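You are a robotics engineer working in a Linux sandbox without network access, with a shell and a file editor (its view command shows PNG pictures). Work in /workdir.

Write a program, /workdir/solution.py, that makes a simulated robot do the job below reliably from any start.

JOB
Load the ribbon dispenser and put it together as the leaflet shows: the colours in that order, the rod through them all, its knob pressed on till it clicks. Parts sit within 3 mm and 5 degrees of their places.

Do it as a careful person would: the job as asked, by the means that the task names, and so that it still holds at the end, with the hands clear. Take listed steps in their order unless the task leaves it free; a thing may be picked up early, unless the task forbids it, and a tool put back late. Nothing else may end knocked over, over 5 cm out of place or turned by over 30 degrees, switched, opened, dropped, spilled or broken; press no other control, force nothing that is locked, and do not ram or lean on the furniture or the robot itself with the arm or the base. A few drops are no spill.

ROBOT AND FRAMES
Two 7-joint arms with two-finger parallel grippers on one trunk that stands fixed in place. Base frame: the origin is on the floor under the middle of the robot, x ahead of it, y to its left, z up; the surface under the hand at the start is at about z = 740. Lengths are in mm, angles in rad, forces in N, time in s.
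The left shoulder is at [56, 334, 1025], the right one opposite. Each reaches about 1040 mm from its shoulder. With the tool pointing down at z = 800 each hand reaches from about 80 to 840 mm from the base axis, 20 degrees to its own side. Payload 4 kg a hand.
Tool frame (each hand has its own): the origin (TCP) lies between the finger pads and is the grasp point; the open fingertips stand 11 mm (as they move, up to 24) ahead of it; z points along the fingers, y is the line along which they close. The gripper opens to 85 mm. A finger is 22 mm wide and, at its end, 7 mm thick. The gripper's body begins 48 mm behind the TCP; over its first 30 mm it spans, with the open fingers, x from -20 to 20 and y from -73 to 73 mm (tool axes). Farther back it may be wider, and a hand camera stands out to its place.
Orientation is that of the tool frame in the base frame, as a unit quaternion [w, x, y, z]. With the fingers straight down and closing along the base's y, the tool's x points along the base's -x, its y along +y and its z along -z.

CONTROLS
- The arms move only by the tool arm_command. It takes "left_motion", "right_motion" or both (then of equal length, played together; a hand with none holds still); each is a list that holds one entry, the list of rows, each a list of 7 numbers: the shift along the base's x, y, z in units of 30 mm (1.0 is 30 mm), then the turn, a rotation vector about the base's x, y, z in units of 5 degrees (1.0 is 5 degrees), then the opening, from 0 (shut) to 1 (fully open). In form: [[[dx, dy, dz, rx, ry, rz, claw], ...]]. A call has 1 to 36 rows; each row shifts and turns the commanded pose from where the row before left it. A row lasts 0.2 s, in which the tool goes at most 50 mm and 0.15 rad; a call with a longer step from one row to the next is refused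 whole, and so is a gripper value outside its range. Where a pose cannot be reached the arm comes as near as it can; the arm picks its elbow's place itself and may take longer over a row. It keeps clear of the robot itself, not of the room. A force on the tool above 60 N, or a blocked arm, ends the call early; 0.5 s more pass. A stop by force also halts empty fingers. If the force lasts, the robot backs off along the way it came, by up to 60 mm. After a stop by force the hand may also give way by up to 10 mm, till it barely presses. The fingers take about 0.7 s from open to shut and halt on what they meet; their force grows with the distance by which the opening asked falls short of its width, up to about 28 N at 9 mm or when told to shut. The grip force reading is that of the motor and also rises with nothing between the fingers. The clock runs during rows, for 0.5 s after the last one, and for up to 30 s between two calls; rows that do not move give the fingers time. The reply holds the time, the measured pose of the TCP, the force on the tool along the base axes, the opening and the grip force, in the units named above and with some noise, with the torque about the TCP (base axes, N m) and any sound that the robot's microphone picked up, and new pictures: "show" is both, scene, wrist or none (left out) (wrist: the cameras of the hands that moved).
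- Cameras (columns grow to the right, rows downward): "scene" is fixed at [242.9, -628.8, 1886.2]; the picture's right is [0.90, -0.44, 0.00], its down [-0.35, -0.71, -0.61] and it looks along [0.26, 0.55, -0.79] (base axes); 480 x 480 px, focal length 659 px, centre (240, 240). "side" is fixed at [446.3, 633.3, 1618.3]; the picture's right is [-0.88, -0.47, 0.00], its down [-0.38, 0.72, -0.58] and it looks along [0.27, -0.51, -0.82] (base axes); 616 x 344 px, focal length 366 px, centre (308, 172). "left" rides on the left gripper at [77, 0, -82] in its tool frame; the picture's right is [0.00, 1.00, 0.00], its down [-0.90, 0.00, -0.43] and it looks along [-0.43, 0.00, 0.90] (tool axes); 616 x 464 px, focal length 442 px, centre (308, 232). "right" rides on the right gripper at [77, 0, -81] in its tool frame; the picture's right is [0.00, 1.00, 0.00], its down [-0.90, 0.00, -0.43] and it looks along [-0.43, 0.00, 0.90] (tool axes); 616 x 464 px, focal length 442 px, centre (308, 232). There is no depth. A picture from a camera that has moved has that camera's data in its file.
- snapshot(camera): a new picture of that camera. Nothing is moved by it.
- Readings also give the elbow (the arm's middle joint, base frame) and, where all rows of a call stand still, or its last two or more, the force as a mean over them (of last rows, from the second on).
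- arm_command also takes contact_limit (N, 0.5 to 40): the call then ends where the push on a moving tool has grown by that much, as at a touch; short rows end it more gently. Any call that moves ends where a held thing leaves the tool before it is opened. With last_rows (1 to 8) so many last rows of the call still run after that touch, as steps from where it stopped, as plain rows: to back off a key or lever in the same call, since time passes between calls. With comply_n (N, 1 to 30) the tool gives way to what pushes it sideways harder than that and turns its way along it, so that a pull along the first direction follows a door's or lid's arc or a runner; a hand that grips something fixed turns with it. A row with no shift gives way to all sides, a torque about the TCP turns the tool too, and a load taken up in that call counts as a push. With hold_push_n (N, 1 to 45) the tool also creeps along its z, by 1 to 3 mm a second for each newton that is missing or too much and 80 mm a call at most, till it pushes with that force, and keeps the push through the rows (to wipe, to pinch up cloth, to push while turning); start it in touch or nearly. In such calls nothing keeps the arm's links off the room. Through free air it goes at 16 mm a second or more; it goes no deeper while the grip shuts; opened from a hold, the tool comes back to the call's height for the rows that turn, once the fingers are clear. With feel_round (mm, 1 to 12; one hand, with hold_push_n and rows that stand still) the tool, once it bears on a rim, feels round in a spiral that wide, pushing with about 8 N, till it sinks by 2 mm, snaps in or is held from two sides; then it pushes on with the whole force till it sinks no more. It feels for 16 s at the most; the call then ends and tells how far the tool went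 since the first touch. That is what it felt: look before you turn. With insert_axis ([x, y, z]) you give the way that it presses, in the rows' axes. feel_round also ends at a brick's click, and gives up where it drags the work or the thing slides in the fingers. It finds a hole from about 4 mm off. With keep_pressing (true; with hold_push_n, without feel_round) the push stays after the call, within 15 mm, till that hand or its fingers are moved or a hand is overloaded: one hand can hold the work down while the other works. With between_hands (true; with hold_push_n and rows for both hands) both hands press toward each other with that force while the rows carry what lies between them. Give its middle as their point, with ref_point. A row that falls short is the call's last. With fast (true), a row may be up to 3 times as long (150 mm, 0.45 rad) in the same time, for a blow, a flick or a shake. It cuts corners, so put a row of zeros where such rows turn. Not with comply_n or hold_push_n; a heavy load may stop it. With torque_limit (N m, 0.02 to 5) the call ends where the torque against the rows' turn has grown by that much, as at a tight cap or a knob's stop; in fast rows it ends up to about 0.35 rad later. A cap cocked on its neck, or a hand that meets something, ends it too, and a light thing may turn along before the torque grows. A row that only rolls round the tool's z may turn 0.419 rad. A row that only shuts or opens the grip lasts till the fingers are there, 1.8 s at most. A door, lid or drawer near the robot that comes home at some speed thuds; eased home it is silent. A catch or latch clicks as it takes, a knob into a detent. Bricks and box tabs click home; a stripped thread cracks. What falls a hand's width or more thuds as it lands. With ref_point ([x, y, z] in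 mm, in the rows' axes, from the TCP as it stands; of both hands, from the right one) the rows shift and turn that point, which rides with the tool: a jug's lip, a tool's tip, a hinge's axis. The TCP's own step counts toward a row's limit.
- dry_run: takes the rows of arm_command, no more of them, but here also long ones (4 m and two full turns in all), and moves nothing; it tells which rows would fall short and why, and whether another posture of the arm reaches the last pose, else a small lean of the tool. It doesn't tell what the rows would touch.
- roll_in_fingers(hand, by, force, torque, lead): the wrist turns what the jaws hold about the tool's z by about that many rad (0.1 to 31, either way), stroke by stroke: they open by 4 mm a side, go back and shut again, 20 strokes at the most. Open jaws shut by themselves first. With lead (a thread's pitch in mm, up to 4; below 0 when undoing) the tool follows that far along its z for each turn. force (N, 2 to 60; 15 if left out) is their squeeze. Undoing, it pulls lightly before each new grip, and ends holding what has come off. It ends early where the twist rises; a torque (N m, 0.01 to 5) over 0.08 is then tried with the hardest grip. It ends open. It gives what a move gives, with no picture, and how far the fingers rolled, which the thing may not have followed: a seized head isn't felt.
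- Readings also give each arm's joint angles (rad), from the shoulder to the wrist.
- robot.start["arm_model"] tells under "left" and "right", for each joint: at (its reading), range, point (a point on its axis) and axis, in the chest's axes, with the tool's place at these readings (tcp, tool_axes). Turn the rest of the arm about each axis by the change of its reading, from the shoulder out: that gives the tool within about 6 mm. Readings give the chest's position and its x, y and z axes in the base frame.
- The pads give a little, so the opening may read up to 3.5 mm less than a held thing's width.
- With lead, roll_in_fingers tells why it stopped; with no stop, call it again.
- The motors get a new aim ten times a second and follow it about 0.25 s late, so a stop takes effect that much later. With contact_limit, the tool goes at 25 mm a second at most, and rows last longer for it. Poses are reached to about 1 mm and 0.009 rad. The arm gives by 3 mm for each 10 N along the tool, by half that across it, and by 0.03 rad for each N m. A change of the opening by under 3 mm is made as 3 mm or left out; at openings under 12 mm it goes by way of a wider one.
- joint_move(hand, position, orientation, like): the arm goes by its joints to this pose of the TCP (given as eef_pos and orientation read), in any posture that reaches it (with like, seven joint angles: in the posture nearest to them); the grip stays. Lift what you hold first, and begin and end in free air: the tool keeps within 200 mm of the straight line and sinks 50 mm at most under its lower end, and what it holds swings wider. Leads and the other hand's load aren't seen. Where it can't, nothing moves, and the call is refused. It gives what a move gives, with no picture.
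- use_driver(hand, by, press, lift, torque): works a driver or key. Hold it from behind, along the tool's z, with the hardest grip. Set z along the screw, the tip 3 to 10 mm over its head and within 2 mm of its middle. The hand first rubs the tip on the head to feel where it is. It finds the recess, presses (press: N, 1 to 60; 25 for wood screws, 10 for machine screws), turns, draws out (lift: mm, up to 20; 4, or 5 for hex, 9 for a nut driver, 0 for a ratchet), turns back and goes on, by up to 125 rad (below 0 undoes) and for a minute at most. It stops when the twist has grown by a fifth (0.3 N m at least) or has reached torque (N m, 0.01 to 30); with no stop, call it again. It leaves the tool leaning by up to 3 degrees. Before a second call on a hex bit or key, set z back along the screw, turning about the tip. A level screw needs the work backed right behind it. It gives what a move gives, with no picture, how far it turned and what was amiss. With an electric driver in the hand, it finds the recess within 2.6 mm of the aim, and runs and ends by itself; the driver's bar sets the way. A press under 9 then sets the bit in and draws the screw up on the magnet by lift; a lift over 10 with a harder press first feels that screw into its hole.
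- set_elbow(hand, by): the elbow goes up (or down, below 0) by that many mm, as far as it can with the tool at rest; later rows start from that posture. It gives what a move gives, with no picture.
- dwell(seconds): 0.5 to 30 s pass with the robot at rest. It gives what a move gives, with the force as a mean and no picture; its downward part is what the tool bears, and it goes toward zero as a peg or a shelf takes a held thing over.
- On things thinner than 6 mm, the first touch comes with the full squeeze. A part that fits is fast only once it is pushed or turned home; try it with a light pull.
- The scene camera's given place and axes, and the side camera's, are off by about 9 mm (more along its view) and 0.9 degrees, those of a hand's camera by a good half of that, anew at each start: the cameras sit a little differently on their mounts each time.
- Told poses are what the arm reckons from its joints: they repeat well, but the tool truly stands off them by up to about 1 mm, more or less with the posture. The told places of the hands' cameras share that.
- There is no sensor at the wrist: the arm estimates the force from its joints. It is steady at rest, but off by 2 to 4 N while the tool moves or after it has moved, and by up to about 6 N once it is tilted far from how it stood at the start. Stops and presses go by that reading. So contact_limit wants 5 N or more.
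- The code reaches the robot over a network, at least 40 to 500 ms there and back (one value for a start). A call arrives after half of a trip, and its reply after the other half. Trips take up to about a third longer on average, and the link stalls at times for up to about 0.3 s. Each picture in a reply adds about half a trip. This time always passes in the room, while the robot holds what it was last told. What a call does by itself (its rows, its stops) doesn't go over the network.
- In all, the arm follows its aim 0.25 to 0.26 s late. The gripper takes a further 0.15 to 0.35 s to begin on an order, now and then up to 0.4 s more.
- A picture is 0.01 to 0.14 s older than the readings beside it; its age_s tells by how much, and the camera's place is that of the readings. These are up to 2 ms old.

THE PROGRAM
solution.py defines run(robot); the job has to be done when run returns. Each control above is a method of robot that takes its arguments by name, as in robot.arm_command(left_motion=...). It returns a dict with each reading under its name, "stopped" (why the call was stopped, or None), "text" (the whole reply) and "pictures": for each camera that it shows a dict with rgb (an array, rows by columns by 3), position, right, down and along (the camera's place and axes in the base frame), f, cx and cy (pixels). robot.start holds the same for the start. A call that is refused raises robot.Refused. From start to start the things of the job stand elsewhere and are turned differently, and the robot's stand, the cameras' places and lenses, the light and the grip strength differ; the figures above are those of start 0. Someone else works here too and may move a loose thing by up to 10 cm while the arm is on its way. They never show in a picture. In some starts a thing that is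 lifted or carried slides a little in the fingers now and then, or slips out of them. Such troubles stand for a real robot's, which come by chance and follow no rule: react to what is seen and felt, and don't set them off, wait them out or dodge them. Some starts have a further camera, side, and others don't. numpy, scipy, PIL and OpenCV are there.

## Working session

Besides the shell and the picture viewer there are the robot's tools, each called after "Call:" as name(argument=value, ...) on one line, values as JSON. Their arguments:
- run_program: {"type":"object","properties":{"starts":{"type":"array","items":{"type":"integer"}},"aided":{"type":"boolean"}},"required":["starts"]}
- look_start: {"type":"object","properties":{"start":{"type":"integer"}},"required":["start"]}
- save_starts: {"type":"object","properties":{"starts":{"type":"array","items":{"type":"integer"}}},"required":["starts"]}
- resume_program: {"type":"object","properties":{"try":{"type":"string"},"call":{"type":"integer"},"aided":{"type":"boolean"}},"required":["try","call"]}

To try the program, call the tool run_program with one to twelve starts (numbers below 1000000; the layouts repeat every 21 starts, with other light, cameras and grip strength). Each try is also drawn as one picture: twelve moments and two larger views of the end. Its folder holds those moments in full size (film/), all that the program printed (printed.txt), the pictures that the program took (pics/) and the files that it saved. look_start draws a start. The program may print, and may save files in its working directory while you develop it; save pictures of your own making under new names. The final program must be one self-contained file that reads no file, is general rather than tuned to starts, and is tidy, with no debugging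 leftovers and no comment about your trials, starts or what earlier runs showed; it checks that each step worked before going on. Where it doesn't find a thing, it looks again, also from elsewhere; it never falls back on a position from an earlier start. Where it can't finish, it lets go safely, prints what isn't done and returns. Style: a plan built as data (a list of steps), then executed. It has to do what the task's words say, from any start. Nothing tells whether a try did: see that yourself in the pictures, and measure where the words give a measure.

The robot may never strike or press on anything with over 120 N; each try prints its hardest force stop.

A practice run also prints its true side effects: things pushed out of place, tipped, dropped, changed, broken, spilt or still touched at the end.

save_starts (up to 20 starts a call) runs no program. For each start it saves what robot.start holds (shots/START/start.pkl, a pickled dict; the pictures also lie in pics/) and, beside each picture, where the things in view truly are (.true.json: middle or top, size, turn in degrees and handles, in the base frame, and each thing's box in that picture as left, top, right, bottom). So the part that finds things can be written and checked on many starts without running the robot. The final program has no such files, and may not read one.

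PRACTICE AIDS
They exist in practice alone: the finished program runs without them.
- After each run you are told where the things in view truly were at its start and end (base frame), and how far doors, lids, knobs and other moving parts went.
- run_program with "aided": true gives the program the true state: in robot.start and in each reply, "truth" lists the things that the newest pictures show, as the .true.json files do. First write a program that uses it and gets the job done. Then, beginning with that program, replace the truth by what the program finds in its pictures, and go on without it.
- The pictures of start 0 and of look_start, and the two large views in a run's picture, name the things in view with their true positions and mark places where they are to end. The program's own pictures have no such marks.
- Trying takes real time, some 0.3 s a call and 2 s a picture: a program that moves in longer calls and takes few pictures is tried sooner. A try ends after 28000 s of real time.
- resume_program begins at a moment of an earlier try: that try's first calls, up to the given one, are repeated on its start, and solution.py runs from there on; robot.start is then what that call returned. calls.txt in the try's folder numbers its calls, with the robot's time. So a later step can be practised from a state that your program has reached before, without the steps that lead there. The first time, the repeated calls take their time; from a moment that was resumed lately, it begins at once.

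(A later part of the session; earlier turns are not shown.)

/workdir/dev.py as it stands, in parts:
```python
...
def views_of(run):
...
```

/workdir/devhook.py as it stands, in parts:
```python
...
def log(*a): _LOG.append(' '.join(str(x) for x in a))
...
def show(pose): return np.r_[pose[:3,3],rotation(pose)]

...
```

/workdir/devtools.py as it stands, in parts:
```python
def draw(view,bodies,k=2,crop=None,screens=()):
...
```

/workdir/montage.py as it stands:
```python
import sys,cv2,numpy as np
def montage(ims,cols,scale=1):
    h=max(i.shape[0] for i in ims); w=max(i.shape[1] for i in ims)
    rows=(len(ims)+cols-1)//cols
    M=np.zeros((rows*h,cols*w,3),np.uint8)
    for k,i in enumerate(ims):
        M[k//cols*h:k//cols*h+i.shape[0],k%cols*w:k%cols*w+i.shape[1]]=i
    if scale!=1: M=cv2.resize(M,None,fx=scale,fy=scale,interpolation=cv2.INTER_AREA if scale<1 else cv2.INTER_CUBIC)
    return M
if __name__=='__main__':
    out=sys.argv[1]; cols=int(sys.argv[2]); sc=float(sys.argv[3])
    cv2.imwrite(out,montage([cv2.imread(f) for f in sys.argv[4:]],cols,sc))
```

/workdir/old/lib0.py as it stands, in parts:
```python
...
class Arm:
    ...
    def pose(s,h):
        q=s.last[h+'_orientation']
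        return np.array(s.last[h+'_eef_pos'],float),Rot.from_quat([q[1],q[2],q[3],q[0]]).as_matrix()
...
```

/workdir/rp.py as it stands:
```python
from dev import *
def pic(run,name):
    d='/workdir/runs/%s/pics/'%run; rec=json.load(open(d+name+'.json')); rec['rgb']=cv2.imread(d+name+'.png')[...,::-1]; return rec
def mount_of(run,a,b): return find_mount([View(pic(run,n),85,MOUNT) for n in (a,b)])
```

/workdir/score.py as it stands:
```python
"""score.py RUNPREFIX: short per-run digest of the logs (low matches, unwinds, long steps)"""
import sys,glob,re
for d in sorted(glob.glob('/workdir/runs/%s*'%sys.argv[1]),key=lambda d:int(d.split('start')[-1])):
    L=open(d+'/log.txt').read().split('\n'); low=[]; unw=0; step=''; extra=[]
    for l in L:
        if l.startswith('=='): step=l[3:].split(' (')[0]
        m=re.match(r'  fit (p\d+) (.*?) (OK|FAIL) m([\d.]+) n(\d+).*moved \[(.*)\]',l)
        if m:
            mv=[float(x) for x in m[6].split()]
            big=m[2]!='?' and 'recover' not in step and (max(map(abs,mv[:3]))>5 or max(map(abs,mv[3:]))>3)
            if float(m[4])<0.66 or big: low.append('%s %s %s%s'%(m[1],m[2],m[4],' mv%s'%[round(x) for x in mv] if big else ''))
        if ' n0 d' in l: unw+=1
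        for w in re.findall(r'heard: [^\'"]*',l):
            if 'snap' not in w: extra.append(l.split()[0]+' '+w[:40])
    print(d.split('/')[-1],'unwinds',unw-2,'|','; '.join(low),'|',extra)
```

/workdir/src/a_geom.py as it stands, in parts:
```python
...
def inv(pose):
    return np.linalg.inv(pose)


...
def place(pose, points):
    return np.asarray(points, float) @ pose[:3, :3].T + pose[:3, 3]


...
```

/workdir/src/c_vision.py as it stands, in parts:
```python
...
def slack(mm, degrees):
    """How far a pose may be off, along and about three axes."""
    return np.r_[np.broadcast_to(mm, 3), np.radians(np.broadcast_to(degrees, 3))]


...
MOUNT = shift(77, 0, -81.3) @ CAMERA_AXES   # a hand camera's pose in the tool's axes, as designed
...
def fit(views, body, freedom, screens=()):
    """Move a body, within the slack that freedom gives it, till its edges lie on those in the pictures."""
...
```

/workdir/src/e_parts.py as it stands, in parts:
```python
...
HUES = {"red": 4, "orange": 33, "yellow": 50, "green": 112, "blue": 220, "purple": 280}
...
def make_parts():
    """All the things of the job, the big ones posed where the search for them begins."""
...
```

Call:
run_program(starts=[31,1020,1012,1054,1070,1050])

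```text
start 31: the program ran to its end; ended at 560 s after 260 calls; force stops 0; side effects: none; picture: runs/049_start31/film.png
truly, at the start (base frame, mm): dispenser frame middle [651.0, 13.0, 782.0], turned -101.0 degrees; ribbon reel middle [718.0, 319.0, 777.0], turned -175.0 degrees; ribbon reel middle [632.0, 246.0, 777.0], turned -175.0 degrees; ribbon reel middle [724.0, 254.0, 777.0], turned -175.0 degrees; ribbon reel middle [621.0, 376.0, 777.0], turned -175.0 degrees; ribbon reel middle [713.0, 384.0, 777.0], turned -175.0 degrees; ribbon reel middle [627.0, 311.0, 777.0], turned -175.0 degrees; back panel middle [801.0, 326.0, 781.0], turned -85.0 degrees; notched guide middle [705.0, -325.0, 766.0], turned -90.0 degrees; reel rod middle [656.0, -325.0, 764.0], turned 0.0 degrees; dispenser lid middle [788.0, -325.0, 773.0], turned -90.0 degrees; end knob middle [605.0, -325.0, 759.0], turned 180.0 degrees
truly, at the end (base frame, mm): dispenser frame middle [501.0, -2.0, 782.0], turned -91.0 degrees; ribbon reel middle [502.0, 84.0, 781.0], turned 179.0 degrees; ribbon reel middle [501.0, 50.0, 781.0], turned -1.0 degrees; ribbon reel middle [501.0, 15.0, 781.0], turned -1.0 degrees; ribbon reel middle [501.0, -18.0, 781.0], turned -1.0 degrees; ribbon reel middle [500.0, -53.0, 781.0], turned 179.0 degrees; ribbon reel middle [500.0, -87.0, 781.0], turned 179.0 degrees; back panel middle [538.0, -3.0, 785.0], turned -91.0 degrees; notched guide middle [464.0, -2.0, 770.0], turned -91.0 degrees; reel rod middle [500.0, -5.0, 780.0], turned -1.0 degrees; dispenser lid middle [501.0, -1.0, 831.0], turned -91.0 degrees; end knob middle [502.0, 123.0, 780.0], turned -1.0 degrees; reel rack middle [702.0, 318.0, 752.0], turned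 -85.0 degrees; rod board middle [712.0, -325.0, 752.0], turned -90.0 degrees
The dispenser is loaded and put together.
calls 260 pics 55 clock 560 real 694

start 1020: the program ran to its end; ended at 587 s after 273 calls; force stops 0; side effects: none; picture: runs/049_start1020/film.png
truly, at the start (base frame, mm): dispenser frame middle [697.0, 2.0, 782.0], turned -74.0 degrees; ribbon reel middle [739.0, 312.0, 777.0], turned -169.0 degrees; ribbon reel middle [662.0, 230.0, 777.0], turned -169.0 degrees; ribbon reel middle [752.0, 248.0, 777.0], turned -169.0 degrees; ribbon reel middle [636.0, 357.0, 777.0], turned -169.0 degrees; ribbon reel middle [726.0, 375.0, 777.0], turned -169.0 degrees; ribbon reel middle [649.0, 294.0, 777.0], turned -169.0 degrees; back panel middle [820.0, 328.0, 781.0], turned -79.0 degrees; notched guide middle [755.0, -325.0, 766.0], turned -90.0 degrees; reel rod middle [706.0, -325.0, 764.0], turned 0.0 degrees; dispenser lid middle [838.0, -325.0, 773.0], turned -90.0 degrees; end knob middle [655.0, -325.0, 759.0], turned 180.0 degrees; rod board middle [760.0, -325.0, 752.0], turned -90.0 degrees
truly, at the end (base frame, mm): dispenser frame middle [501.0, -5.0, 782.0], turned -90.0 degrees; ribbon reel middle [501.0, 80.0, 781.0], turned 0.0 degrees; ribbon reel middle [501.0, 46.0, 781.0], turned 0.0 degrees; ribbon reel middle [500.0, 12.0, 781.0], turned 1.0 degrees; ribbon reel middle [501.0, -22.0, 781.0], turned 0.0 degrees; ribbon reel middle [501.0, -55.0, 781.0], turned 180.0 degrees; ribbon reel middle [501.0, -89.0, 781.0], turned 180.0 degrees; back panel middle [537.0, -4.0, 785.0], turned -90.0 degrees; notched guide middle [463.0, -4.0, 770.0], turned -90.0 degrees; reel rod middle [500.0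, -8.0, 780.0], turned 0.0 degrees; dispenser lid middle [501.0, -5.0, 831.0], turned -90.0 degrees; end knob middle [501.0, 121.0, 780.0], turned 180.0 degrees; reel rack middle [721.0, 309.0, 752.0], turned -79.0 degrees; rod board middle [759.0, -325.0, 752.0], turned -90.0 degrees
The dispenser is loaded and put together.
calls 273 pics 59 clock 587 real 771

start 1012: the program ran to its end; ended at 668 s after 285 calls; force stops 0; side effects: none; picture: runs/049_start1012/film.png
truly, at the start (base frame, mm): dispenser frame middle [749.0, 155.0, 782.0], turned -66.0 degrees; ribbon reel middle [741.0, 469.0, 777.0], turned 175.0 degrees; ribbon reel middle [644.0, 412.0, 777.0], turned 175.0 degrees; ribbon reel middle [735.0, 404.0, 777.0], turned 175.0 degrees; ribbon reel middle [655.0, 542.0, 777.0], turned 175.0 degrees; ribbon reel middle [747.0, 533.0, 777.0], turned 175.0 degrees; ribbon reel middle [649.0, 477.0, 777.0], turned 175.0 degrees; back panel middle [824.0, 461.0, 781.0], turned -95.0 degrees; notched guide middle [758.0, -182.0, 766.0], turned -88.0 degrees; reel rod middle [708.0, -183.0, 764.0], turned 2.0 degrees; dispenser lid middle [841.0, -179.0, 773.0], turned -88.0 degrees; end knob middle [657.0, -185.0, 759.0], turned -178.0 degrees; reel rack middle [724.0, 470.0, 752.0], turned -95.0 degrees
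truly, at the end (base frame, mm): dispenser frame middle [499.0, -3.0, 782.0], turned -90.0 degrees; ribbon reel middle [498.0, 83.0, 781.0], turned -180.0 degrees; ribbon reel middle [499.0, 49.0, 781.0], turned -180.0 degrees; ribbon reel middle [499.0, 15.0, 781.0], turned -180.0 degrees; ribbon reel middle [499.0, -20.0, 781.0], turned 0.0 degrees; ribbon reel middle [500.0, -54.0, 781.0], turned 0.0 degrees; ribbon reel middle [500.0, -88.0, 781.0], turned 0.0 degrees; back panel middle [536.0, -2.0, 785.0], turned -90.0 degrees; notched guide middle [462.0, -4.0, 770.0], turned -90.0 degrees; reel rod middle [498.0, -7.0, 780.0], turned 0.0 degrees; dispenser lid middle [499.0, -2.0, 831.0], turned -89.0 degrees; end knob middle [497.0, 122.0, 780.0], turned -180.0 degrees; reel rack middle [725.0, 469.0, 752.0], turned -94.0 degrees
The dispenser is loaded and put together.
calls 285 pics 60 clock 668 real 885

start 1054: the program ran to its end; ended at 672 s after 337 calls; force stops 0; side effects: none; picture: runs/049_start1054/film.png
truly, at the start (base frame, mm): dispenser frame middle [749.0, 155.0, 782.0], turned -66.0 degrees; ribbon reel middle [741.0, 469.0, 777.0], turned 175.0 degrees; ribbon reel middle [644.0, 412.0, 777.0], turned 175.0 degrees; ribbon reel middle [735.0, 404.0, 777.0], turned 175.0 degrees; ribbon reel middle [655.0, 542.0, 777.0], turned 175.0 degrees; ribbon reel middle [747.0, 533.0, 777.0], turned 175.0 degrees; ribbon reel middle [649.0, 477.0, 777.0], turned 175.0 degrees; back panel middle [824.0, 461.0, 781.0], turned -95.0 degrees; notched guide middle [758.0, -182.0, 766.0], turned -88.0 degrees; reel rod middle [708.0, -183.0, 764.0], turned 2.0 degrees; dispenser lid middle [841.0, -179.0, 773.0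], turned -88.0 degrees; end knob middle [657.0, -185.0, 759.0], turned -178.0 degrees
truly, at the end (base frame, mm): dispenser frame middle [502.0, -3.0, 782.0], turned -90.0 degrees; ribbon reel middle [504.0, 83.0, 781.0], turned 180.0 degrees; ribbon reel middle [502.0, 49.0, 781.0], turned -179.0 degrees; ribbon reel middle [503.0, 15.0, 781.0], turned 180.0 degrees; ribbon reel middle [503.0, -19.0, 781.0], turned 179.0 degrees; ribbon reel middle [501.0, -54.0, 781.0], turned 180.0 degrees; ribbon reel middle [502.0, -88.0, 781.0], turned 180.0 degrees; back panel middle [539.0, -2.0, 785.0], turned -90.0 degrees; notched guide middle [465.0, -2.0, 770.0], turned -90.0 degrees; reel rod middle [501.0, -6.0, 780.0], turned 0.0 degrees; dispenser lid middle [502.0, -3.0, 831.0], turned -91.0 degrees; end knob middle [502.0, 122.0, 780.0], turned 180.0 degrees; reel rack middle [724.0, 468.0, 752.0], turned -95.0 degrees
The dispenser is loaded and put together.
calls 337 pics 56 clock 672 real 1018

start 1070: the program ran to its end; ended at 586 s after 272 calls; force stops 0; side effects: none; picture: runs/049_start1070/film.png
truly, at the start (base frame, mm): dispenser frame middle [657.0, 69.0, 782.0], turned -72.0 degrees; ribbon reel middle [704.0, 383.0, 777.0], turned 170.0 degrees; ribbon reel middle [602.0, 335.0, 777.0], turned 170.0 degrees; ribbon reel middle [693.0, 319.0, 777.0], turned 170.0 degrees; ribbon reel middle [625.0, 463.0, 777.0], turned 170.0 degrees; ribbon reel middle [715.0, 447.0, 777.0], turned 170.0 degrees; ribbon reel middle [613.0, 399.0, 777.0], turned 170.0 degrees; back panel middle [786.0, 369.0, 781.0], turned -100.0 degrees; notched guide middle [705.0, -225.0, 766.0], turned -90.0 degrees; reel rod middle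 [656.0, -225.0, 764.0], turned 0.0 degrees; dispenser lid middle [788.0, -225.0, 773.0], turned -90.0 degrees; end knob middle [605.0, -225.0, 759.0], turned 180.0 degrees; rod board middle [710.0, -225.0, 752.0], turned -90.0 degrees; reel rack middle [687.0, 386.0, 752.0], turned -100.0 degrees
truly, at the end (base frame, mm): dispenser frame middle [499.0, -1.0, 782.0], turned -90.0 degrees; ribbon reel middle [499.0, 83.0, 781.0], turned 0.0 degrees; ribbon reel middle [498.0, 49.0, 781.0], turned 0.0 degrees; ribbon reel middle [499.0, 15.0, 781.0], turned 0.0 degrees; ribbon reel middle [499.0, -19.0, 781.0], turned 0.0 degrees; ribbon reel middle [499.0, -53.0, 781.0], turned 0.0 degrees; ribbon reel middle [499.0, -86.0, 781.0], turned -180.0 degrees; back panel middle [536.0, 0.0, 785.0], turned -90.0 degrees; notched guide middle [462.0, -3.0, 770.0], turned -90.0 degrees; reel rod middle [498.0, -5.0, 780.0], turned 0.0 degrees; dispenser lid middle [499.0, -1.0, 831.0], turned -90.0 degrees; end knob middle [498.0, 124.0, 780.0], turned -180.0 degrees; reel rack middle [688.0, 386.0, 752.0], turned -100.0 degrees; rod board middle [710.0, -225.0, 752.0], turned -90.0 degrees
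The dispenser is loaded and put together.
calls 272 pics 57 clock 586 real 801

start 1050: the program ran to its end; ended at 610 s after 292 calls; force stops 0; side effects: none; picture: runs/049_start1050/film.png
truly, at the start (base frame, mm): dispenser frame middle [683.0, 108.0, 782.0], turned -94.0 degrees; ribbon reel middle [710.0, 387.0, 777.0], turned 169.0 degrees; ribbon reel middle [607.0, 341.0, 777.0], turned 169.0 degrees; ribbon reel middle [697.0, 323.0, 777.0], turned 169.0 degrees; ribbon reel middle [632.0, 469.0, 777.0], turned 169.0 degrees; ribbon reel middle [722.0, 451.0, 777.0], turned 169.0 degrees; ribbon reel middle [619.0, 405.0, 777.0], turned 169.0 degrees; back panel middle [791.0, 371.0, 781.0], turned -101.0 degrees; notched guide middle [705.0, -192.0, 766.0], turned -93.0 degrees; reel rod middle [656.0, -189.0, 764.0], turned -3.0 degrees; dispenser lid middle [788.0, -196.0, 773.0], turned -93.0 degrees; end knob middle [605.0, -186.0, 759.0], turned 177.0 degrees; reel rack middle [693.0, 390.0, 752.0], turned -101.0 degrees; rod board middle [710.0, -192.0, 752.0], turned -93.0 degrees
truly, at the end (base frame, mm): dispenser frame middle [502.0, -11.0, 782.0], turned -90.0 degrees; ribbon reel middle [502.0, 75.0, 781.0], turned -180.0 degrees; ribbon reel middle [502.0, 41.0, 781.0], turned 0.0 degrees; ribbon reel middle [501.0, 7.0, 781.0], turned -180.0 degrees; ribbon reel middle [503.0, -28.0, 781.0], turned 0.0 degrees; ribbon reel middle [502.0, -61.0, 781.0], turned -180.0 degrees; ribbon reel middle [502.0, -96.0, 781.0], turned 180.0 degrees; back panel middle [539.0, -11.0, 785.0], turned -90.0 degrees; notched guide middle [465.0, -12.0, 770.0], turned -90.0 degrees; reel rod middle [501.0, -14.0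, 780.0], turned 0.0 degrees; dispenser lid middle [501.0, -11.0, 831.0], turned -90.0 degrees; end knob middle [501.0, 115.0, 780.0], turned -180.0 degrees; reel rack middle [693.0, 390.0, 752.0], turned -101.0 degrees; rod board middle [710.0, -192.0, 752.0], turned -93.0 degrees
truly, parts that move: brown shipping carton back bottom flap turns from 90 (shut) to 0 (open) degrees: 0 at the start, 0 to 0 on the way, 0 at the end; brown shipping carton front bottom flap turns from 90 (shut) to 0 (open) degrees: 0 at the start, 0 to 0 on the way, 0 at the end; brown shipping carton left bottom flap turns from 90 (shut) to 0 (open) degrees: 0 at the start, 0 to 0 on the way, 0 at the end
[p32 c150] lay the knob on the mat: the knob is not between the fingers
The dispenser is loaded and put together.
calls 292 pics 60 clock 610 real 796
```

```bash
cd /workdir && python score.py 049; for r in runs/049*; do grep -m1 "view p1 " $r/log.txt | cut -c1-70;  grep -m1 "view p3 " $r/log.txt | cut -c1-70; done; ./L 049_start1050 "lay the knob" 190 | head -24; grep "^==" runs/049_start1054/log.txt | tr '\n' ' '; ls runs/049_start31/film; python montage.py v/m.jpg 3 0.8 runs/049_start31/f03{6,7}.jpg runs/049_start31/f055.jpg runs/049_start1050/f03{2,3,4}.jpg
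```

```text
049_start31 unwinds 2 |  | []
049_start1012 unwinds 2 | p44 panel 0.93 mv[1, 2, 0, 0, -3, 0]; p54 frame 0.65; p54 lid 0.65; p54 lid 0.65; p56 lid 0.60; p56 lid 0.60 mv[-2, -1, 0, 0, 6, 0]; p58 frame 0.65; p58 lid 0.59; p58 lid 0.62 mv[2, 0, 0, 0, -6, 0]; p60 lid 0.65 | []
049_start1020 unwinds 2 | p46 panel 0.88 mv[1, -3, -5, 0, 0, 0]; p55 lid 0.64; p55 lid 0.64; p57 lid 0.64; p57 lid 0.64; p59 lid 0.65 | []
049_start1050 unwinds 3 | p35 knob 0.57 | []
049_start1054 unwinds 1 |  | []
049_start1070 unwinds 2 |  | []
  view p1 r told [ 76.67   0.16 -81.46] bias [ 0.4  -0.28  0.25] off a
  view p3 l told [ 75.86  -0.08 -78.98] bias [ 1.   -0.45  0.27] off a
  view p1 r told [ 76.92  -0.05 -81.63] bias [ 0.08 -0.37  0.24] off a
  view p3 l told [ 75.15   0.23 -77.24] bias [ 0.74 -0.31  0.03] off a
  view p1 r told [ 78.23   0.06 -81.14] bias [-0.17 -0.1  -0.25] off a
  view p3 l told [ 76.78   0.04 -81.51] bias [-0.7  -0.32 -0.27] off a
  view p1 r told [ 77.05  -0.13 -81.42] bias [-0.31 -0.06 -0.06] off a
  view p3 l told [ 76.85  -0.09 -81.27] bias [-0.89  0.27 -0.11] off a
  view p1 r told [ 76.59  -0.03 -80.54] bias [ 0.56 -0.16  0.06] off a
  view p3 l told [ 76.79   0.05 -81.27] bias [0.8  0.04 0.21] off aim 
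  view p1 r told [ 76.69   0.07 -81.87] bias [-0.02 -0.44 -0.01] off a
  view p3 l told [ 74.95   0.2  -77.43] bias [-0.25 -0.44 -0.07] off a
== lay the knob on the mat (call 144, t316)
 c145 t322 l n17 d[-69.6 212.6 133.6] r[7.7 -7.6 -90.7] @ [430.8, 351.3, 1020.7] F [2.0, 0.2, 0.7] o 0.0 
 c146 t326 r n19 d[156.6 -64. -68.] r[-15.6 16.4 87.3] @ [606.1, -188.8, 847.3] F [0.3, 0.0, 0.3] o 35.6 
 fit p32 knob OK m0.88 n115 [605.64 -195.11 759.01 -0. 0. -1.5] moved [-0.56 2.36 0.01 -0. 0. 1.19]
 c148 t330 r n10 d[-0.5 2.9 -70.] r[-0. 0. 1.2] @ [604.7, -185.5, 776.7] F [-0.4, -0.4, -0.6] o 35.6 {'cl': 8} 
 c149 t332 r n1 d[0. 0. 0.] @ [604.7, -185.6, 777.6] F [1.6, 0.3, -0.8] o 0.0 
 c150 t333 r n1 d[0. 0. 0.] @ [604.7, -185.6, 777.6] F [1.5, 0.2, -0.9] o 36.0 
!! TROUBLE the knob is not between the fingers
== ready the right hand (call 0, t0) == ready the left hand (call 7, t17) == find the parts (call 14, t33) == stand the frame on the mat (call 21, t62) == load the red reel (call 32, t90) == load the orange reel (call 47, t121) == load the yellow reel (call 59, t143) == load the green reel (call 71, t165) == load the blue reel (call 86, t196) == load the purple reel (call 101, t231) == thread the rod (call 113, t255) == lay the knob on the mat (call 207, t412) == press the knob on (call 219, t438) == slot in the guide (call 251, t497) == draw the rack within reach (call 269, t530) == slot in the back panel (call 279, t552) == put the rack back (call 300, t597) == put the lid on (call 310, t620) == take the hands clear (call 333, t665) 00_0s.png
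01_31s.png
02_74s.png
03_100s.png
04_130s.png
05_163s.png
06_195s.png
07_247s.png
08_312s.png
09_384s.png
10_451s.png
11_560s.png
```

View /workdir/v/m.jpg

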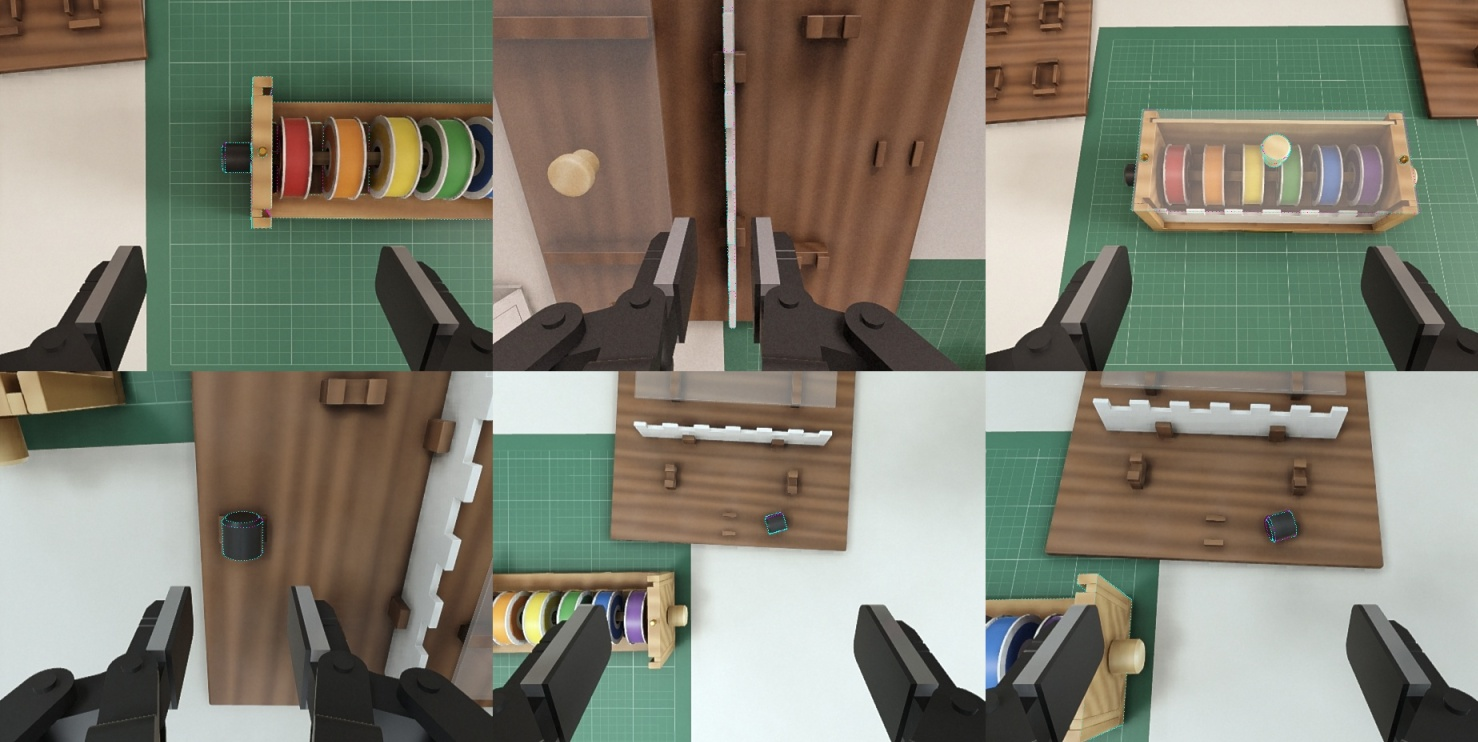

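```bash
cd /workdir && ./L 049_start1054 "thread the rod" 150 | grep -v " l n" | awk 'NR<=24 || /cl/' | cut -c1-150 | head -44; ./L 049_start1012 "put the lid" 170 | grep -v " l n" | head -40
```

```text
== thread the rod (call 113, t255)
 c115 t265 r n20 d[283.1 32.5 -174.7] r[22. 22.8 -87.9] @ [713.0, -317.0, 846.3] F [1.9, -3.1, -0.2] o 37.7 
 fit p28 rod OK m0.99 n324 [711.89 -294.4 763.86 -0.01 -0. 2.08] moved [-0.36 0.7 -0.64 -0.01 0. -0.03]
 c117 t269 r n10 d[-0.4 0.1 -70.7] @ [712.5, -316.5, 775.6] F [-0.2, -1.7, 1.0] o 37.7 {'cl': 8} 
 c118 t270 r n1 d[0. 0. 0.] @ [712.5, -316.6, 775.9] F [-0.3, -1.7, 1.3] o 21.5 
 c119 t272 r n3 d[-0.6 0.7 33.2] r[-0.1 -0. 0.2] @ [711.4, -316.5, 809.2] F [0.6, 0.4, -1.2] o 21.5 
 c120 t273 r n4 d[-0.4 -88.7 -1.] r[0. 0. -1.9] @ [711.9, -405.2, 808.1] F [0.4, -0.9, -0.3] o 21.5 
 c121 t274 r n1 d[0.1 0.1 0.8] r[-0.3 -0.3 0.1] @ [711.7, -405.1, 808.8] F [0.6, -1.1, -0.6] o 21.5 
 c122 t276 r n8 d[-207.8 -0.1 -16.8] r[0.3 0.4 -0.1] @ [503.4, -404.9, 792.1] F [-0.2, -0.3, 1.0] o 21.5 
 fit p30 frame OK m0.87 n500 [501.03 -5.95 739.42 -0.01 0. 0.41] moved [0.26 0.2 -0.58 -0.01 0. -0.]
 fit p30 rod OK m1.00 n363 [502.67 -382.44 781.76 -0.12 -0.45 0.44] moved [-0.15 0.29 1.74 -0.04 0. -0.18]
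 c127 t285 r n1 d[-0. -0.2 -0.4] r[0. 0.1 0.2] @ [503.4, -405.0, 792.1] F [0.6, -1.1, 0.9] o 21.5 
 c130 t293 r n5 d[0.5 17.5 -2.1] @ [504.6, -387.2, 789.6] F [-0.4, -1.5, 2.9] o 21.5 {'cl': 8} 
 c131 t296 r n8 d[-0.9 29.7 0.5] @ [503.9, -358.4, 790.2] F [1.2, -2.1, -1.1] o 21.5 {'cl': 8} 
 c132 t301 r n23 d[-0.8 90.9 0.] @ [503.5, -265.9, 790.4] F [0.3, -2.2, -1.2] o 21.5 {'cl': 8} 
 c133 t306 r n23 d[-1.1 90.4 0.1] @ [504.0, -176.2, 790.6] F [0.4, -2.7, 1.3] o 21.5 {'cl': 8} 
 c134 t307 r n1 d[-0.8 0.8 1.1] @ [502.4, -175.7, 791.6] F [0.5, -2.2, -0.3] o 21.5 
 c135 t309 r n10 d[-0.2 36.2 -1.1] @ [502.7, -162.5, 791.2] F [1.4, -1.0, -1.6] o 21.5 {'cl': 8} ["stopped in row 7 (right hand): the force on the too
 c136 t310 r n4 d[-0.2 -12.9 -0.1] r[-0.4 0. 0.2] @ [503.0, -176.2, 791.2] F [2.1, -0.1, -1.2] o 21.5 
 c141 t317 r n10 d[-0.6 36.8 -0.5] @ [502.8, -162.5, 791.0] F [0.1, -5.4, 0.4] o 21.5 {'cl': 8} ["stopped in row 7 (right hand): the force on the tool
 c142 t319 r n4 d[-0.2 -13. -0.1] r[0.4 -0.2 -0.] @ [502.6, -175.4, 790.8] F [0.0, 0.7, 1.1] o 21.5 
 c147 t326 r n9 d[-0.3 35.9 -0.2] @ [502.4, -163.4, 790.7] F [-0.8, -1.6, -0.7] o 21.5 {'cl': 8} ["stopped in row 6 (right hand): the force on the too
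 c148 t327 r n4 d[0.1 -12.2 0.1] r[0.6 0.1 -0.2] @ [502.8, -175.5, 791.0] F [-0.8, 0.9, -1.1] o 21.5 
 c153 t334 r n9 d[-0.5 35.9 -0.7] @ [501.9, -164.6, 790.2] F [0.3, -0.1, -1.6] o 21.5 {'cl': 8} ["stopped in row 5 (right hand): the force on the tool
 c159 t342 r n9 d[-0.7 35.7 -0.3] @ [502.5, -164.9, 790.7] F [1.3, -1.1, 0.4] o 21.5 {'cl': 8} ["stopped in row 5 (right hand): the force on the tool 
 c165 t350 r n9 d[0.2 35.5 -1.] @ [502.0, -162.8, 790.9] F [1.8, -2.7, 0.1] o 21.5 {'cl': 8} ["stopped in row 6 (right hand): the force on the tool ch
 c171 t358 r n10 d[-0.1 36.3 -0.5] @ [502.4, -163.9, 790.9] F [0.4, -1.7, -0.3] o 21.5 {'cl': 8} ["stopped in row 6 (right hand): the force on the too
 c177 t367 r n10 d[-0.6 36.9 -1.] @ [502.5, -161.6, 791.4] F [0.8, 0.0, -1.1] o 21.5 {'cl': 8} ["stopped in row 7 (right hand): the force on the tool 
 c183 t376 r n9 d[0.2 35.8 -0.5] @ [503.4, -161.2, 790.2] F [-0.4, -2.4, -1.2] o 21.5 {'cl': 8} ["stopped in row 7 (right hand): the force on the tool
 c189 t384 r n9 d[0.7 35.7 -0.3] @ [502.6, -163.4, 790.0] F [-0.1, -3.0, 0.6] o 21.5 {'cl': 8} ["stopped in row 6 (right hand): the force on the tool 
 c195 t392 r n10 d[-0.3 36.1 -1.3] @ [502.3, -163.2, 790.6] F [-1.0, -1.6, -1.6] o 21.5 {'cl': 8} ["stopped in row 6 (right hand): the force on the to
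 c201 t402 r n10 d[-0.1 36.4 -1.4] @ [502.0, -140.7, 791.6] F [0.9, -3.8, 0.4] o 21.5 {'cl': 8} 
== put the lid on (call 248, t570)
 c250 t578 r n14 d[408.8 170.1 -156.2] r[0.4 -20. 2.] @ [838.9, -178.9, 862.7] F [0.4, 0.9, 0.4] o 40.4 
 fit p52 lid OK m0.91 n287 [842.65 -180.04 760.01 0.01 0. 2.09] moved [-0.22 -0.3 0.01 0.01 0. 0.06]
 c252 t582 r n10 d[-0.4 -0. -69.9] r[0. 0. 0.1] @ [838.4, -179.7, 793.7] F [1.3, 0.6, -1.0] o 40.4 {'cl': 8} 
 c253 t583 r n1 d[0. 0. 0.] @ [838.2, -179.5, 793.5] F [1.3, 0.8, -0.9] o 21.6 
 c254 t585 r n6 d[0.3 0.2 83.9] r[-0. 0.1 -0.1] @ [838.1, -178.8, 877.2] F [1.5, 0.9, -2.2] o 21.6 
 c255 t589 r n14 d[-341.6 176.7 27.8] r[-0. -0. -1.7] @ [496.5, -2.4, 905.1] F [2.1, -0.5, -1.4] o 21.6 
 fit p54 frame OK m0.65 n448 [502.22 -3.82 739.81 -0.01 -0. 0.55] moved [1.17 -0.53 -0.19 -0.01 -0. 0.28]
 fit p54 lid FAIL m0.65 n288 [500.95 -3.03 871.61 -0.27 0. 0.19] moved [0. 0. 0. -0. 0. -0.]
 fit p54 lid OK m0.65 n288 [501.86 -2.54 870.21 0. -1.96 0.55] moved [0.91 0.5 -1.4 0.26 -1.97 0.36]
 c262 t610 r n2 d[1.2 -0.7 2.1] r[-0.3 2. -0.1] @ [497.2, -3.1, 907.1] F [0.7, -0.4, -2.6] o 21.6 
 fit p56 frame OK m0.70 n452 [502.16 -3.86 739.25 -0.02 0. 0.42] moved [0.19 -0.21 -0.75 -0.02 0. -0.13]
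 fit p56 lid FAIL m0.60 n275 [501.57 -3.17 872.09 0.14 -0.34 0.45] moved [0. 0. 0. 0. 0. 0.]
 fit p56 lid OK m0.60 n275 [499.64 -3.8 872.36 -0.05 5.33 0.37] moved [-1.93 -0.62 0.28 -0.16 5.67 -0.09]
 c267 t628 r n4 d[-1.7 0.4 -0.9] r[0.2 -5.7 -0.] @ [496.2, -2.8, 906.3] F [0.2, 0.5, -1.6] o 21.6 
 fit p58 frame OK m0.65 n452 [501.96 -3.84 740.04 -0.02 0.01 0.52] moved [0.15 -0.09 0.04 -0.02 0.01 0.1]
 fit p58 lid FAIL m0.59 n281 [501.9 -3.57 871.88 -0.2 -0.02 0.46] moved [-0. 0. 0. 0. 0. 0.]
 fit p58 lid OK m0.62 n295 [503.54 -3.13 871.39 -0.53 -6.29 0.14] moved [1.64 0.43 -0.49 -0.36 -6.27 -0.33]
 c272 t645 r n5 d[2.2 -0.7 1.2] r[0.3 6.3 0.4] @ [498.3, -3.1, 907.4] F [1.3, 0.4, -2.8] o 21.6 
 c273 t647 r n8 d[-0. -0. -43.5] @ [498.0, -3.4, 863.9] F [0.5, 1.1, -1.2] o 21.6 
 c274 t649 r n5 d[-0. -0. -13.] @ [497.7, -2.8, 852.3] F [0.9, 1.4, 0.3] o 21.6 {'cl': 7} 
 c275 t650 r n1 d[0. 0. 0.] @ [498.0, -3.0, 851.4] F [1.6, 0.4, -0.4] o 40.0 
 c276 t652 r n2 d[0. 0. 70.] @ [498.0, -3.6, 921.3] F [0.7, 0.3, -1.0] o 40.0 
 c277 t655 r n11 d[-69. -345.9 98.3] r[-0.3 17.4 -0.5] @ [428.5, -349.3, 1019.4] F [1.2, 0.1, -1.0] o 40.0 
 fit p60 frame OK m0.69 n696 [500.93 -3.77 739.02 0.01 -0. 0.64] moved [-0.87 0. -0.98 0.01 -0. 0.13]
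 fit p60 lid OK m0.65 n757 [501.67 -3.41 817.59 -0.31 -0.06 1.16] moved [0.26 0. 0.4 -0.32 -0.06 0.51]
```

```bash
cd /workdir && cat > t29.py <<'E'
import glob,re,numpy as np
np.set_printoptions(precision=1,linewidth=200,suppress=True)
for d in sorted(glob.glob('runs/03[1236]*')+glob.glob('runs/04[129]*')):
    step='';rod=None;fr=None;rows=[]
    for l in open(d+'/log.txt'):
        if l.startswith('=='): step=l[3:]
        if not step.startswith('thread'): continue
        m=re.match(r'  fit p\d+ (rod|frame) OK m[\d.]+ n\d+ \[(.*?)\] moved \[(.*?)\]',l)
        if m and m[1]=='rod': rod=np.array(m[3].split(),float)
        m=re.match(r'    c\d+ t\d+ r n\d+ d\[(.*?)\] r\[.*?\] @ \[(.*?)\] F \[(.*?)\].*contact_limit',l)
        if m:
            dd=np.array(m[1].split(),float)
            if dd[1]>15: rows.append((dd[1],*eval(m[2]),'stopped' in l))
    far=[r for r in rows if 33<r[0]<40]
    if rows: print(d[5:],len(far),'z',np.array([r[3] for r in rows[:5]]),'sight',rod[[0,2]],(rod[[3,5]]*10).round()/10)
E
python t29.py
```

```text
031_start10 0 z [792.2 792.3 792.7 791.8 792.5] sight [0.6 0. ] [ 0. -0.]
031_start11 0 z [793.6 792.7 792.7 792.5 792.8] sight [-0.2  0. ] [ 0. -0.]
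031_start12 0 z [793.9 793.1 793.2 793.  793.4] sight [-0.2 -0. ] [0. 0.]
031_start13 0 z [791.8 791.1 790.9 791.5 791.1] sight [0.3 0. ] [0.  0.1]
031_start8 0 z [793.  792.6 792.1 792.8 792.3] sight [0.3 0. ] [0. 0.]
031_start9 0 z [793.4 793.1 792.9 793.6 793. ] sight [0.1 0. ] [0. 0.]
032_start24 0 z [791.7 792.9 792.2 792.7 792.6] sight [-0.4 -0. ] [0. 0.]
032_start25 0 z [792.4 793.5 793.2 793.3 791.4] sight [0.2 0. ] [ 0. -0.]
032_start26 0 z [794.1 793.6 792.9 793.5 793.4] sight [-0.  0.] [ 0.  -0.1]
032_start27 0 z [792.2 791.9 791.9 791.9 792.5] sight [0.5 0. ] [-0.   0.1]
032_start28 0 z [791.6 790.9 790.7 790.4 790.9] sight [0.2 0. ] [ 0. -0.]
032_start29 0 z [790.9 791.5 791.9 791.9 792.7] sight [0.6 0. ] [0. 0.]
033_start0 0 z [793.6 792.  792.3 791.6 791.9] sight [-0.3 -0. ] [ 0. -0.]
033_start11 0 z [793.1 793.4 793.3 793.2 793.6] sight [0. 0.] [0. 0.]
033_start12 0 z [793.3 793.  793.2 793.3 793.6] sight [-0.2  0. ] [0.  0.4]
033_start3 0 z [793.2 791.6 791.7 791.8 791.1] sight [0.6 0. ] [ 0. -0.]
033_start7 0 z [794.2 793.5 793.6 793.6 793.5] sight [0.8 0. ] [ 0. -0.]
033_start8 0 z [794.  794.2 794.6 793.5 794.1] sight [-0.2 -0. ] [ 0. -0.]
036_start11 0 z [792.9 792.5 793.1 792.3 793.3] sight [-0.4 -0. ] [0. 0.]
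036_start14 0 z [796.2 793.8 793.8 793.8 794.6] sight [0.1 0. ] [0. 0.]
036_start15 0 z [792.5 792.9 793.1 793.2 792.4] sight [0.5 0. ] [0. 0.]
036_start16 0 z [791.3 791.1 791.2 790.9 791.4] sight [0.8 0. ] [ 0. -0.]
036_start17 0 z [793.1 793.1 792.8 793.2 792.6] sight [-0.3  0. ] [ 0. -0.]
036_start18 0 z [793.2 794.9 794.6 792.1 793.6] sight [0.8 0. ] [0. 0.]
036_start19 0 z [793.3 793.1 793.  793.  792.6] sight [-0.  0.] [-0.   0.1]
036_start20 0 z [794.4 793.  792.6 792.3 792.5] sight [0.7 0. ] [ 0. -0.]
041_start4 1 z [791.7 790.5 790.2 790.4 790.4] sight [-0.4 -0. ] [0. 0.]
041_start6 1 z [792.6 791.9 794.5 792.5 793. ] sight [0.7 0. ] [-0.  0.]
042_start1 1 z [791.5 791.5 791.4 791.3 792.7] sight [-0.3  0. ] [0.  0.4]
042_start2 1 z [793.2 793.9 791.3 793.1 792.5] sight [ 0.1 -0. ] [ 0. -0.]
042_start5 1 z [792.3 792.1 792.2 792.  792.1] sight [-0.5 -0. ] [-0. -0.]
042_start9 1 z [795.8 795.6 795.4 794.9 795.6] sight [-0.1  0. ] [-0.  -0.4]
049_start1012 1 z [791.2 790.9 791.3 791.  791.4] sight [-0.3 -0. ] [ 0. -0.]
049_start1020 1 z [794.8 793.9 794.3 793.3 794. ] sight [0.3 0. ] [-0. -0.]
049_start1050 1 z [793.3 793.5 794.2 791.3 791.8] sight [-0.5  0. ] [-0.  0.]
049_start1054 12 z [789.6 790.2 790.4 790.6 791.2] sight [-0.1 -0. ] [-0. -0.]
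049_start1070 1 z [792.4 792.7 792.7 792.7 792.4] sight [-0. -0.] [-0.  0.]
049_start31 1 z [793.8 792.8 792.6 792.1 792.6] sight [-0.1  0. ] [-0.  0.]
```

```bash
cd /workdir && cat > t30.py <<'E'
from rp import *
import re
for run in sys.argv[1:]:
    V=views_of(run); step=''; p=None
    for l in open('runs/%s/log.txt'%run):
        if l.startswith('=='): step=l[3:]
        if not step.startswith('thread'): continue
        m=re.match(r'  fit p(\d+) frame OK',l)
        if m and p is None: p=int(m[1])
        m=re.match(r'  fit p(\d+) rod OK m[\d.]+ n\d+ \[(.*?)\] moved \[(.*?)\]',l)
        if m and int(m[1])==p: mv=np.array(m[3].split(),float); break
    vs=[V[p-1],V[p]]; P=make_parts(); fr=P['frame']; fr.pose=vs[0].drawn['frame']; reels=[P[c+' reel'] for c in HUES]
    for r in reels: r.pose=fr.pose@r.seat
    rod=P['rod']; rod.pose=vs[0].drawn['rod']; scr=reels+[rod]
    fit(vs,fr,slack(4,0.01),scr); a=show(fr.pose); ma=fr.match; hole_a=place(fr.pose,(0,-114,40))
    fit(vs,fr,slack(4,1),scr); b=show(fr.pose); hole_b=place(fr.pose,(0,-114,40))
    print(run[4:],'rod mv',mv[[0,2,3,5]],'| fixed %.2f z%.1f'%(ma,a[2]),'| free %.2f'%fr.match,b[2:],'dhole',hole_b-hole_a,'| mount',show(inv(MOUNT)@vs[0].mount),flush=True)
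E
(python t30.py $(ls -d runs/049* runs/032* | sed 's/runs.//') > /tmp/a.txt & python t30.py $(ls -d runs/036* runs/042* | sed 's/runs.//') > /tmp/b.txt; wait; cat /tmp/a.txt /tmp/b.txt)
```

```text
Traceback (most recent call last):
  File "/workdir/t30.py", line 17, in <module>
    print(run[4:],'rod mv',mv[[0,2,3,5]],'| fixed %.2f z%.1f'%(ma,a[2]),'| free %.2f'%fr.match,b[2:],'dhole',hole_b-hole_a,'| mount',show(inv(MOUNT)@vs[0].mount),flush=True)
                                                                                                                                                     ^^^^^^^^^^^
AttributeError: 'View' object has no attribute 'mount'
Traceback (most recent call last):
  File "/workdir/t30.py", line 17, in <module>
    print(run[4:],'rod mv',mv[[0,2,3,5]],'| fixed %.2f z%.1f'%(ma,a[2]),'| free %.2f'%fr.match,b[2:],'dhole',hole_b-hole_a,'| mount',show(inv(MOUNT)@vs[0].mount),flush=True)
                                                                                                                                                     ^^^^^^^^^^^
AttributeError: 'View' object has no attribute 'mount'
```

```bash
cd /workdir && sed -i 's/inv(MOUNT)@vs\[0\].mount/inv(MOUNT)@inv(vs[0].tool)@vs[0].camera/' t30.py && (python t30.py $(ls -d runs/049* runs/032* | sed 's/runs.//') > /tmp/a.txt & python t30.py $(ls -d runs/036* runs/042* | sed 's/runs.//') > /tmp/b.txt; wait; cat /tmp/a.txt /tmp/b.txt)
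```

```text
start24 rod mv [ 1.61 -0.22  0.06  0.07] | fixed 0.78 z741.7 | free 0.78 [741.73   0.35   0.     0.73] dhole [-0.02  0.06 -0.71] | mount [ 1.49  0.91  5.16  0.07 -0.26  1.12]
start25 rod mv [ 2.5  -0.48 -0.1   0.02] | fixed 0.84 z740.3 | free 0.82 [740.39   0.26   0.04   1.02] dhole [ 0.14  0.21 -0.47] | mount [-1.42 -2.59 12.17  0.08 -0.12  0.18]
start26 rod mv [ 0.47 -0.27 -0.15 -0.08] | fixed 0.84 z741.4 | free 0.83 [741.44  -0.02   0.21   1.08] dhole [ 0.07  0.02 -0.01] | mount [ 1.66 -3.79  8.6   0.33  0.11  0.39]
start27 rod mv [ 0.87 -0.26  0.08  0.26] | fixed 0.84 z740.8 | free 0.84 [740.73  -0.29   0.15   0.34] dhole [-0.05 -0.13  0.56] | mount [-2.2   2.91 -5.77  0.5   0.12 -0.17]
start28 rod mv [ 3.16 -0.3  -0.06  0.29] | fixed 0.74 z740.4 | free 0.74 [740.37  -0.01  -0.22   0.01] dhole [ 0.05 -0.01 -0.08] | mount [ 2.67 -0.89  4.18  0.12 -0.01 -0.16]
start29 rod mv [ 1.15 -1.32  0.29  0.34] | fixed 0.74 z740.0 | free 0.75 [740.01  -0.02  -0.07   0.48] dhole [ 0.09  0.01 -0.01] | mount [-1.99  2.26  2.51  0.3   0.6   0.25]
start1012 rod mv [2.26 0.17 0.12 0.76] | fixed 0.75 z740.5 | free 0.75 [740.35  -0.16  -0.25   0.71] dhole [ 0.01 -0.07  0.15] | mount [  4.1    1.39 -11.4   -0.47   0.05   0.33]
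start1020 rod mv [ 1.42 -0.04  0.2  -0.31] | fixed 0.62 z741.6 | free 0.62 [741.74   0.41  -0.03  -0.18] dhole [ 0.15  0.25 -0.68] | mount [ -3.99   4.81 -11.33   0.13   0.36   0.04]
start1050 rod mv [ 0.84  0.44 -0.13 -0.34] | fixed 0.86 z740.8 | free 0.84 [740.82  -0.07   0.18   0.6 ] dhole [-0.02 -0.04  0.1 ] | mount [1.21 0.83 0.37 0.29 0.13 0.02]
start1054 rod mv [-0.15  1.74 -0.04 -0.18] | fixed 0.90 z740.6 | free 0.90 [740.64  -0.14   0.1    0.31] dhole [-0.15 -0.08  0.28] | mount [-3.66 -9.16  3.64 -0.    0.04 -0.28]
start1070 rod mv [ 2.32 -0.45  0.02  0.26] | fixed 0.73 z741.3 | free 0.74 [741.31   0.12  -0.09  -0.22] dhole [ 0.06  0.06 -0.22] | mount [-4.22 -6.31  7.84 -0.68  0.26 -0.12]
start31 rod mv [ 1.85 -0.48 -0.03  0.51] | fixed 0.84 z740.5 | free 0.84 [740.43  -0.16   0.07  -0.17] dhole [-0.03 -0.06  0.23] | mount [ -4.74   0.17 -11.37   0.17  -0.25  -0.05]
start11 rod mv [ 1.96 -1.42  0.06 -0.24] | fixed 0.87 z740.6 | free 0.87 [740.57  -0.15   0.04   0.05] dhole [-0.03 -0.07  0.26] | mount [-4.14 -1.16 -0.95 -0.48  0.69  0.08]
start14 rod mv [ 0.49 -0.46 -0.07 -0.24] | fixed 0.86 z740.5 | free 0.86 [740.44  -0.21   0.08  -0.26] dhole [ 0.04 -0.07  0.33] | mount [-2.73 -0.63 -5.02 -0.31  0.11 -0.3 ]
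start15 rod mv [ 2.97 -1.04 -2.47  0.17] | fixed 0.79 z740.7 | free 0.78 [740.46  -0.44  -0.02   1.38] dhole [ 0.03 -0.19  0.61] | mount [-3.25 -3.96 -2.82 -0.27  0.06 -0.1 ]
start16 rod mv [-0.01  0.63 -0.    0.75] | fixed 0.88 z740.6 | free 0.88 [740.52  -0.17   0.13  -0.26] dhole [ 0.03 -0.02  0.2 ] | mount [-0.42 -0.98 -0.81 -0.22  0.41 -0.26]
start17 rod mv [ 1.12 -0.22  0.01 -0.01] | fixed 0.79 z741.5 | free 0.79 [741.43  -0.22   0.1    0.46] dhole [ 0.09 -0.01  0.29] | mount [ 0.46  0.37  5.31  0.15 -0.09 -0.33]
start18 rod mv [ 1.51 -0.19 -0.02  0.43] | fixed 0.88 z741.2 | free 0.87 [741.11  -0.28   0.07  -0.  ] dhole [-0.04 -0.09  0.35] | mount [-0.41  1.97 -1.69  0.1  -0.14 -0.47]
start19 rod mv [ 0.77 -0.28  0.08  0.06] | fixed 0.85 z741.1 | free 0.84 [741.06  -0.17  -0.07   1.12] dhole [ 0.02 -0.01  0.22] | mount [ 2.58  0.48  6.68  0.32 -0.04 -0.57]
start20 rod mv [ 1.71 -0.25 -0.01  0.07] | fixed 0.72 z741.7 | free 0.70 [741.66  -0.32   0.2   -0.01] dhole [0.06 0.15 0.55] | mount [ 3.88 -0.8  -9.93 -0.16  0.7  -0.24]
start1 rod mv [ 1.68 -0.74 -0.01  0.53] | fixed 0.77 z740.8 | free 0.78 [740.67  -0.14  -0.06   3.4 ] dhole [0.08 0.03 0.12] | mount [ 3.24  2.32 -3.7  -0.21 -0.56  0.23]
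start2 rod mv [ 0.75 -0.18 -0.09  0.16] | fixed 0.83 z740.9 | free 0.82 [740.76  -0.2    0.06  -1.08] dhole [ 0.11 -0.03  0.23] | mount [-2.2  -4.98  6.5  -0.28  0.52 -0.1 ]
start5 rod mv [0.95 0.69 0.05 0.15] | fixed 0.88 z741.7 | free 0.87 [741.75  -0.04   0.08   5.5 ] dhole [-0.02 -0.03  0.07] | mount [ 0.12  1.23 -0.72  0.09 -0.02  0.14]
start9 rod mv [ 2.32 -1.86  0.01  0.4 ] | fixed 0.80 z740.3 | free 0.79 [740.19  -0.21   0.01  -5.36] dhole [ 0.1  -0.12  0.22] | mount [ 1.95  0.88 -5.74  0.02  0.21  0.28]
```

```bash
cd /workdir && cat > t31.py <<'E'
from rp import *
V=views_of('049_start1012'); P=make_parts(); ims=[]
for n in (55,56):
    v=V[n]; fr=P['frame']; fr.pose=v.drawn.get('frame',V[55].drawn['frame']); lid=P['lid']; lid.pose=v.drawn['lid']
    scr=[]
    for p in P.values():
        if p.seat is not None and p is not lid: p.pose=fr.pose@p.seat; scr.append(p)
    ims.append(draw(v,[fr,lid],2,(170,60,616,400),scr))
cv2.imwrite('v/m.jpg',montage(ims,2),[1,92])
E
python t31.py
```

```text
(no output)
```

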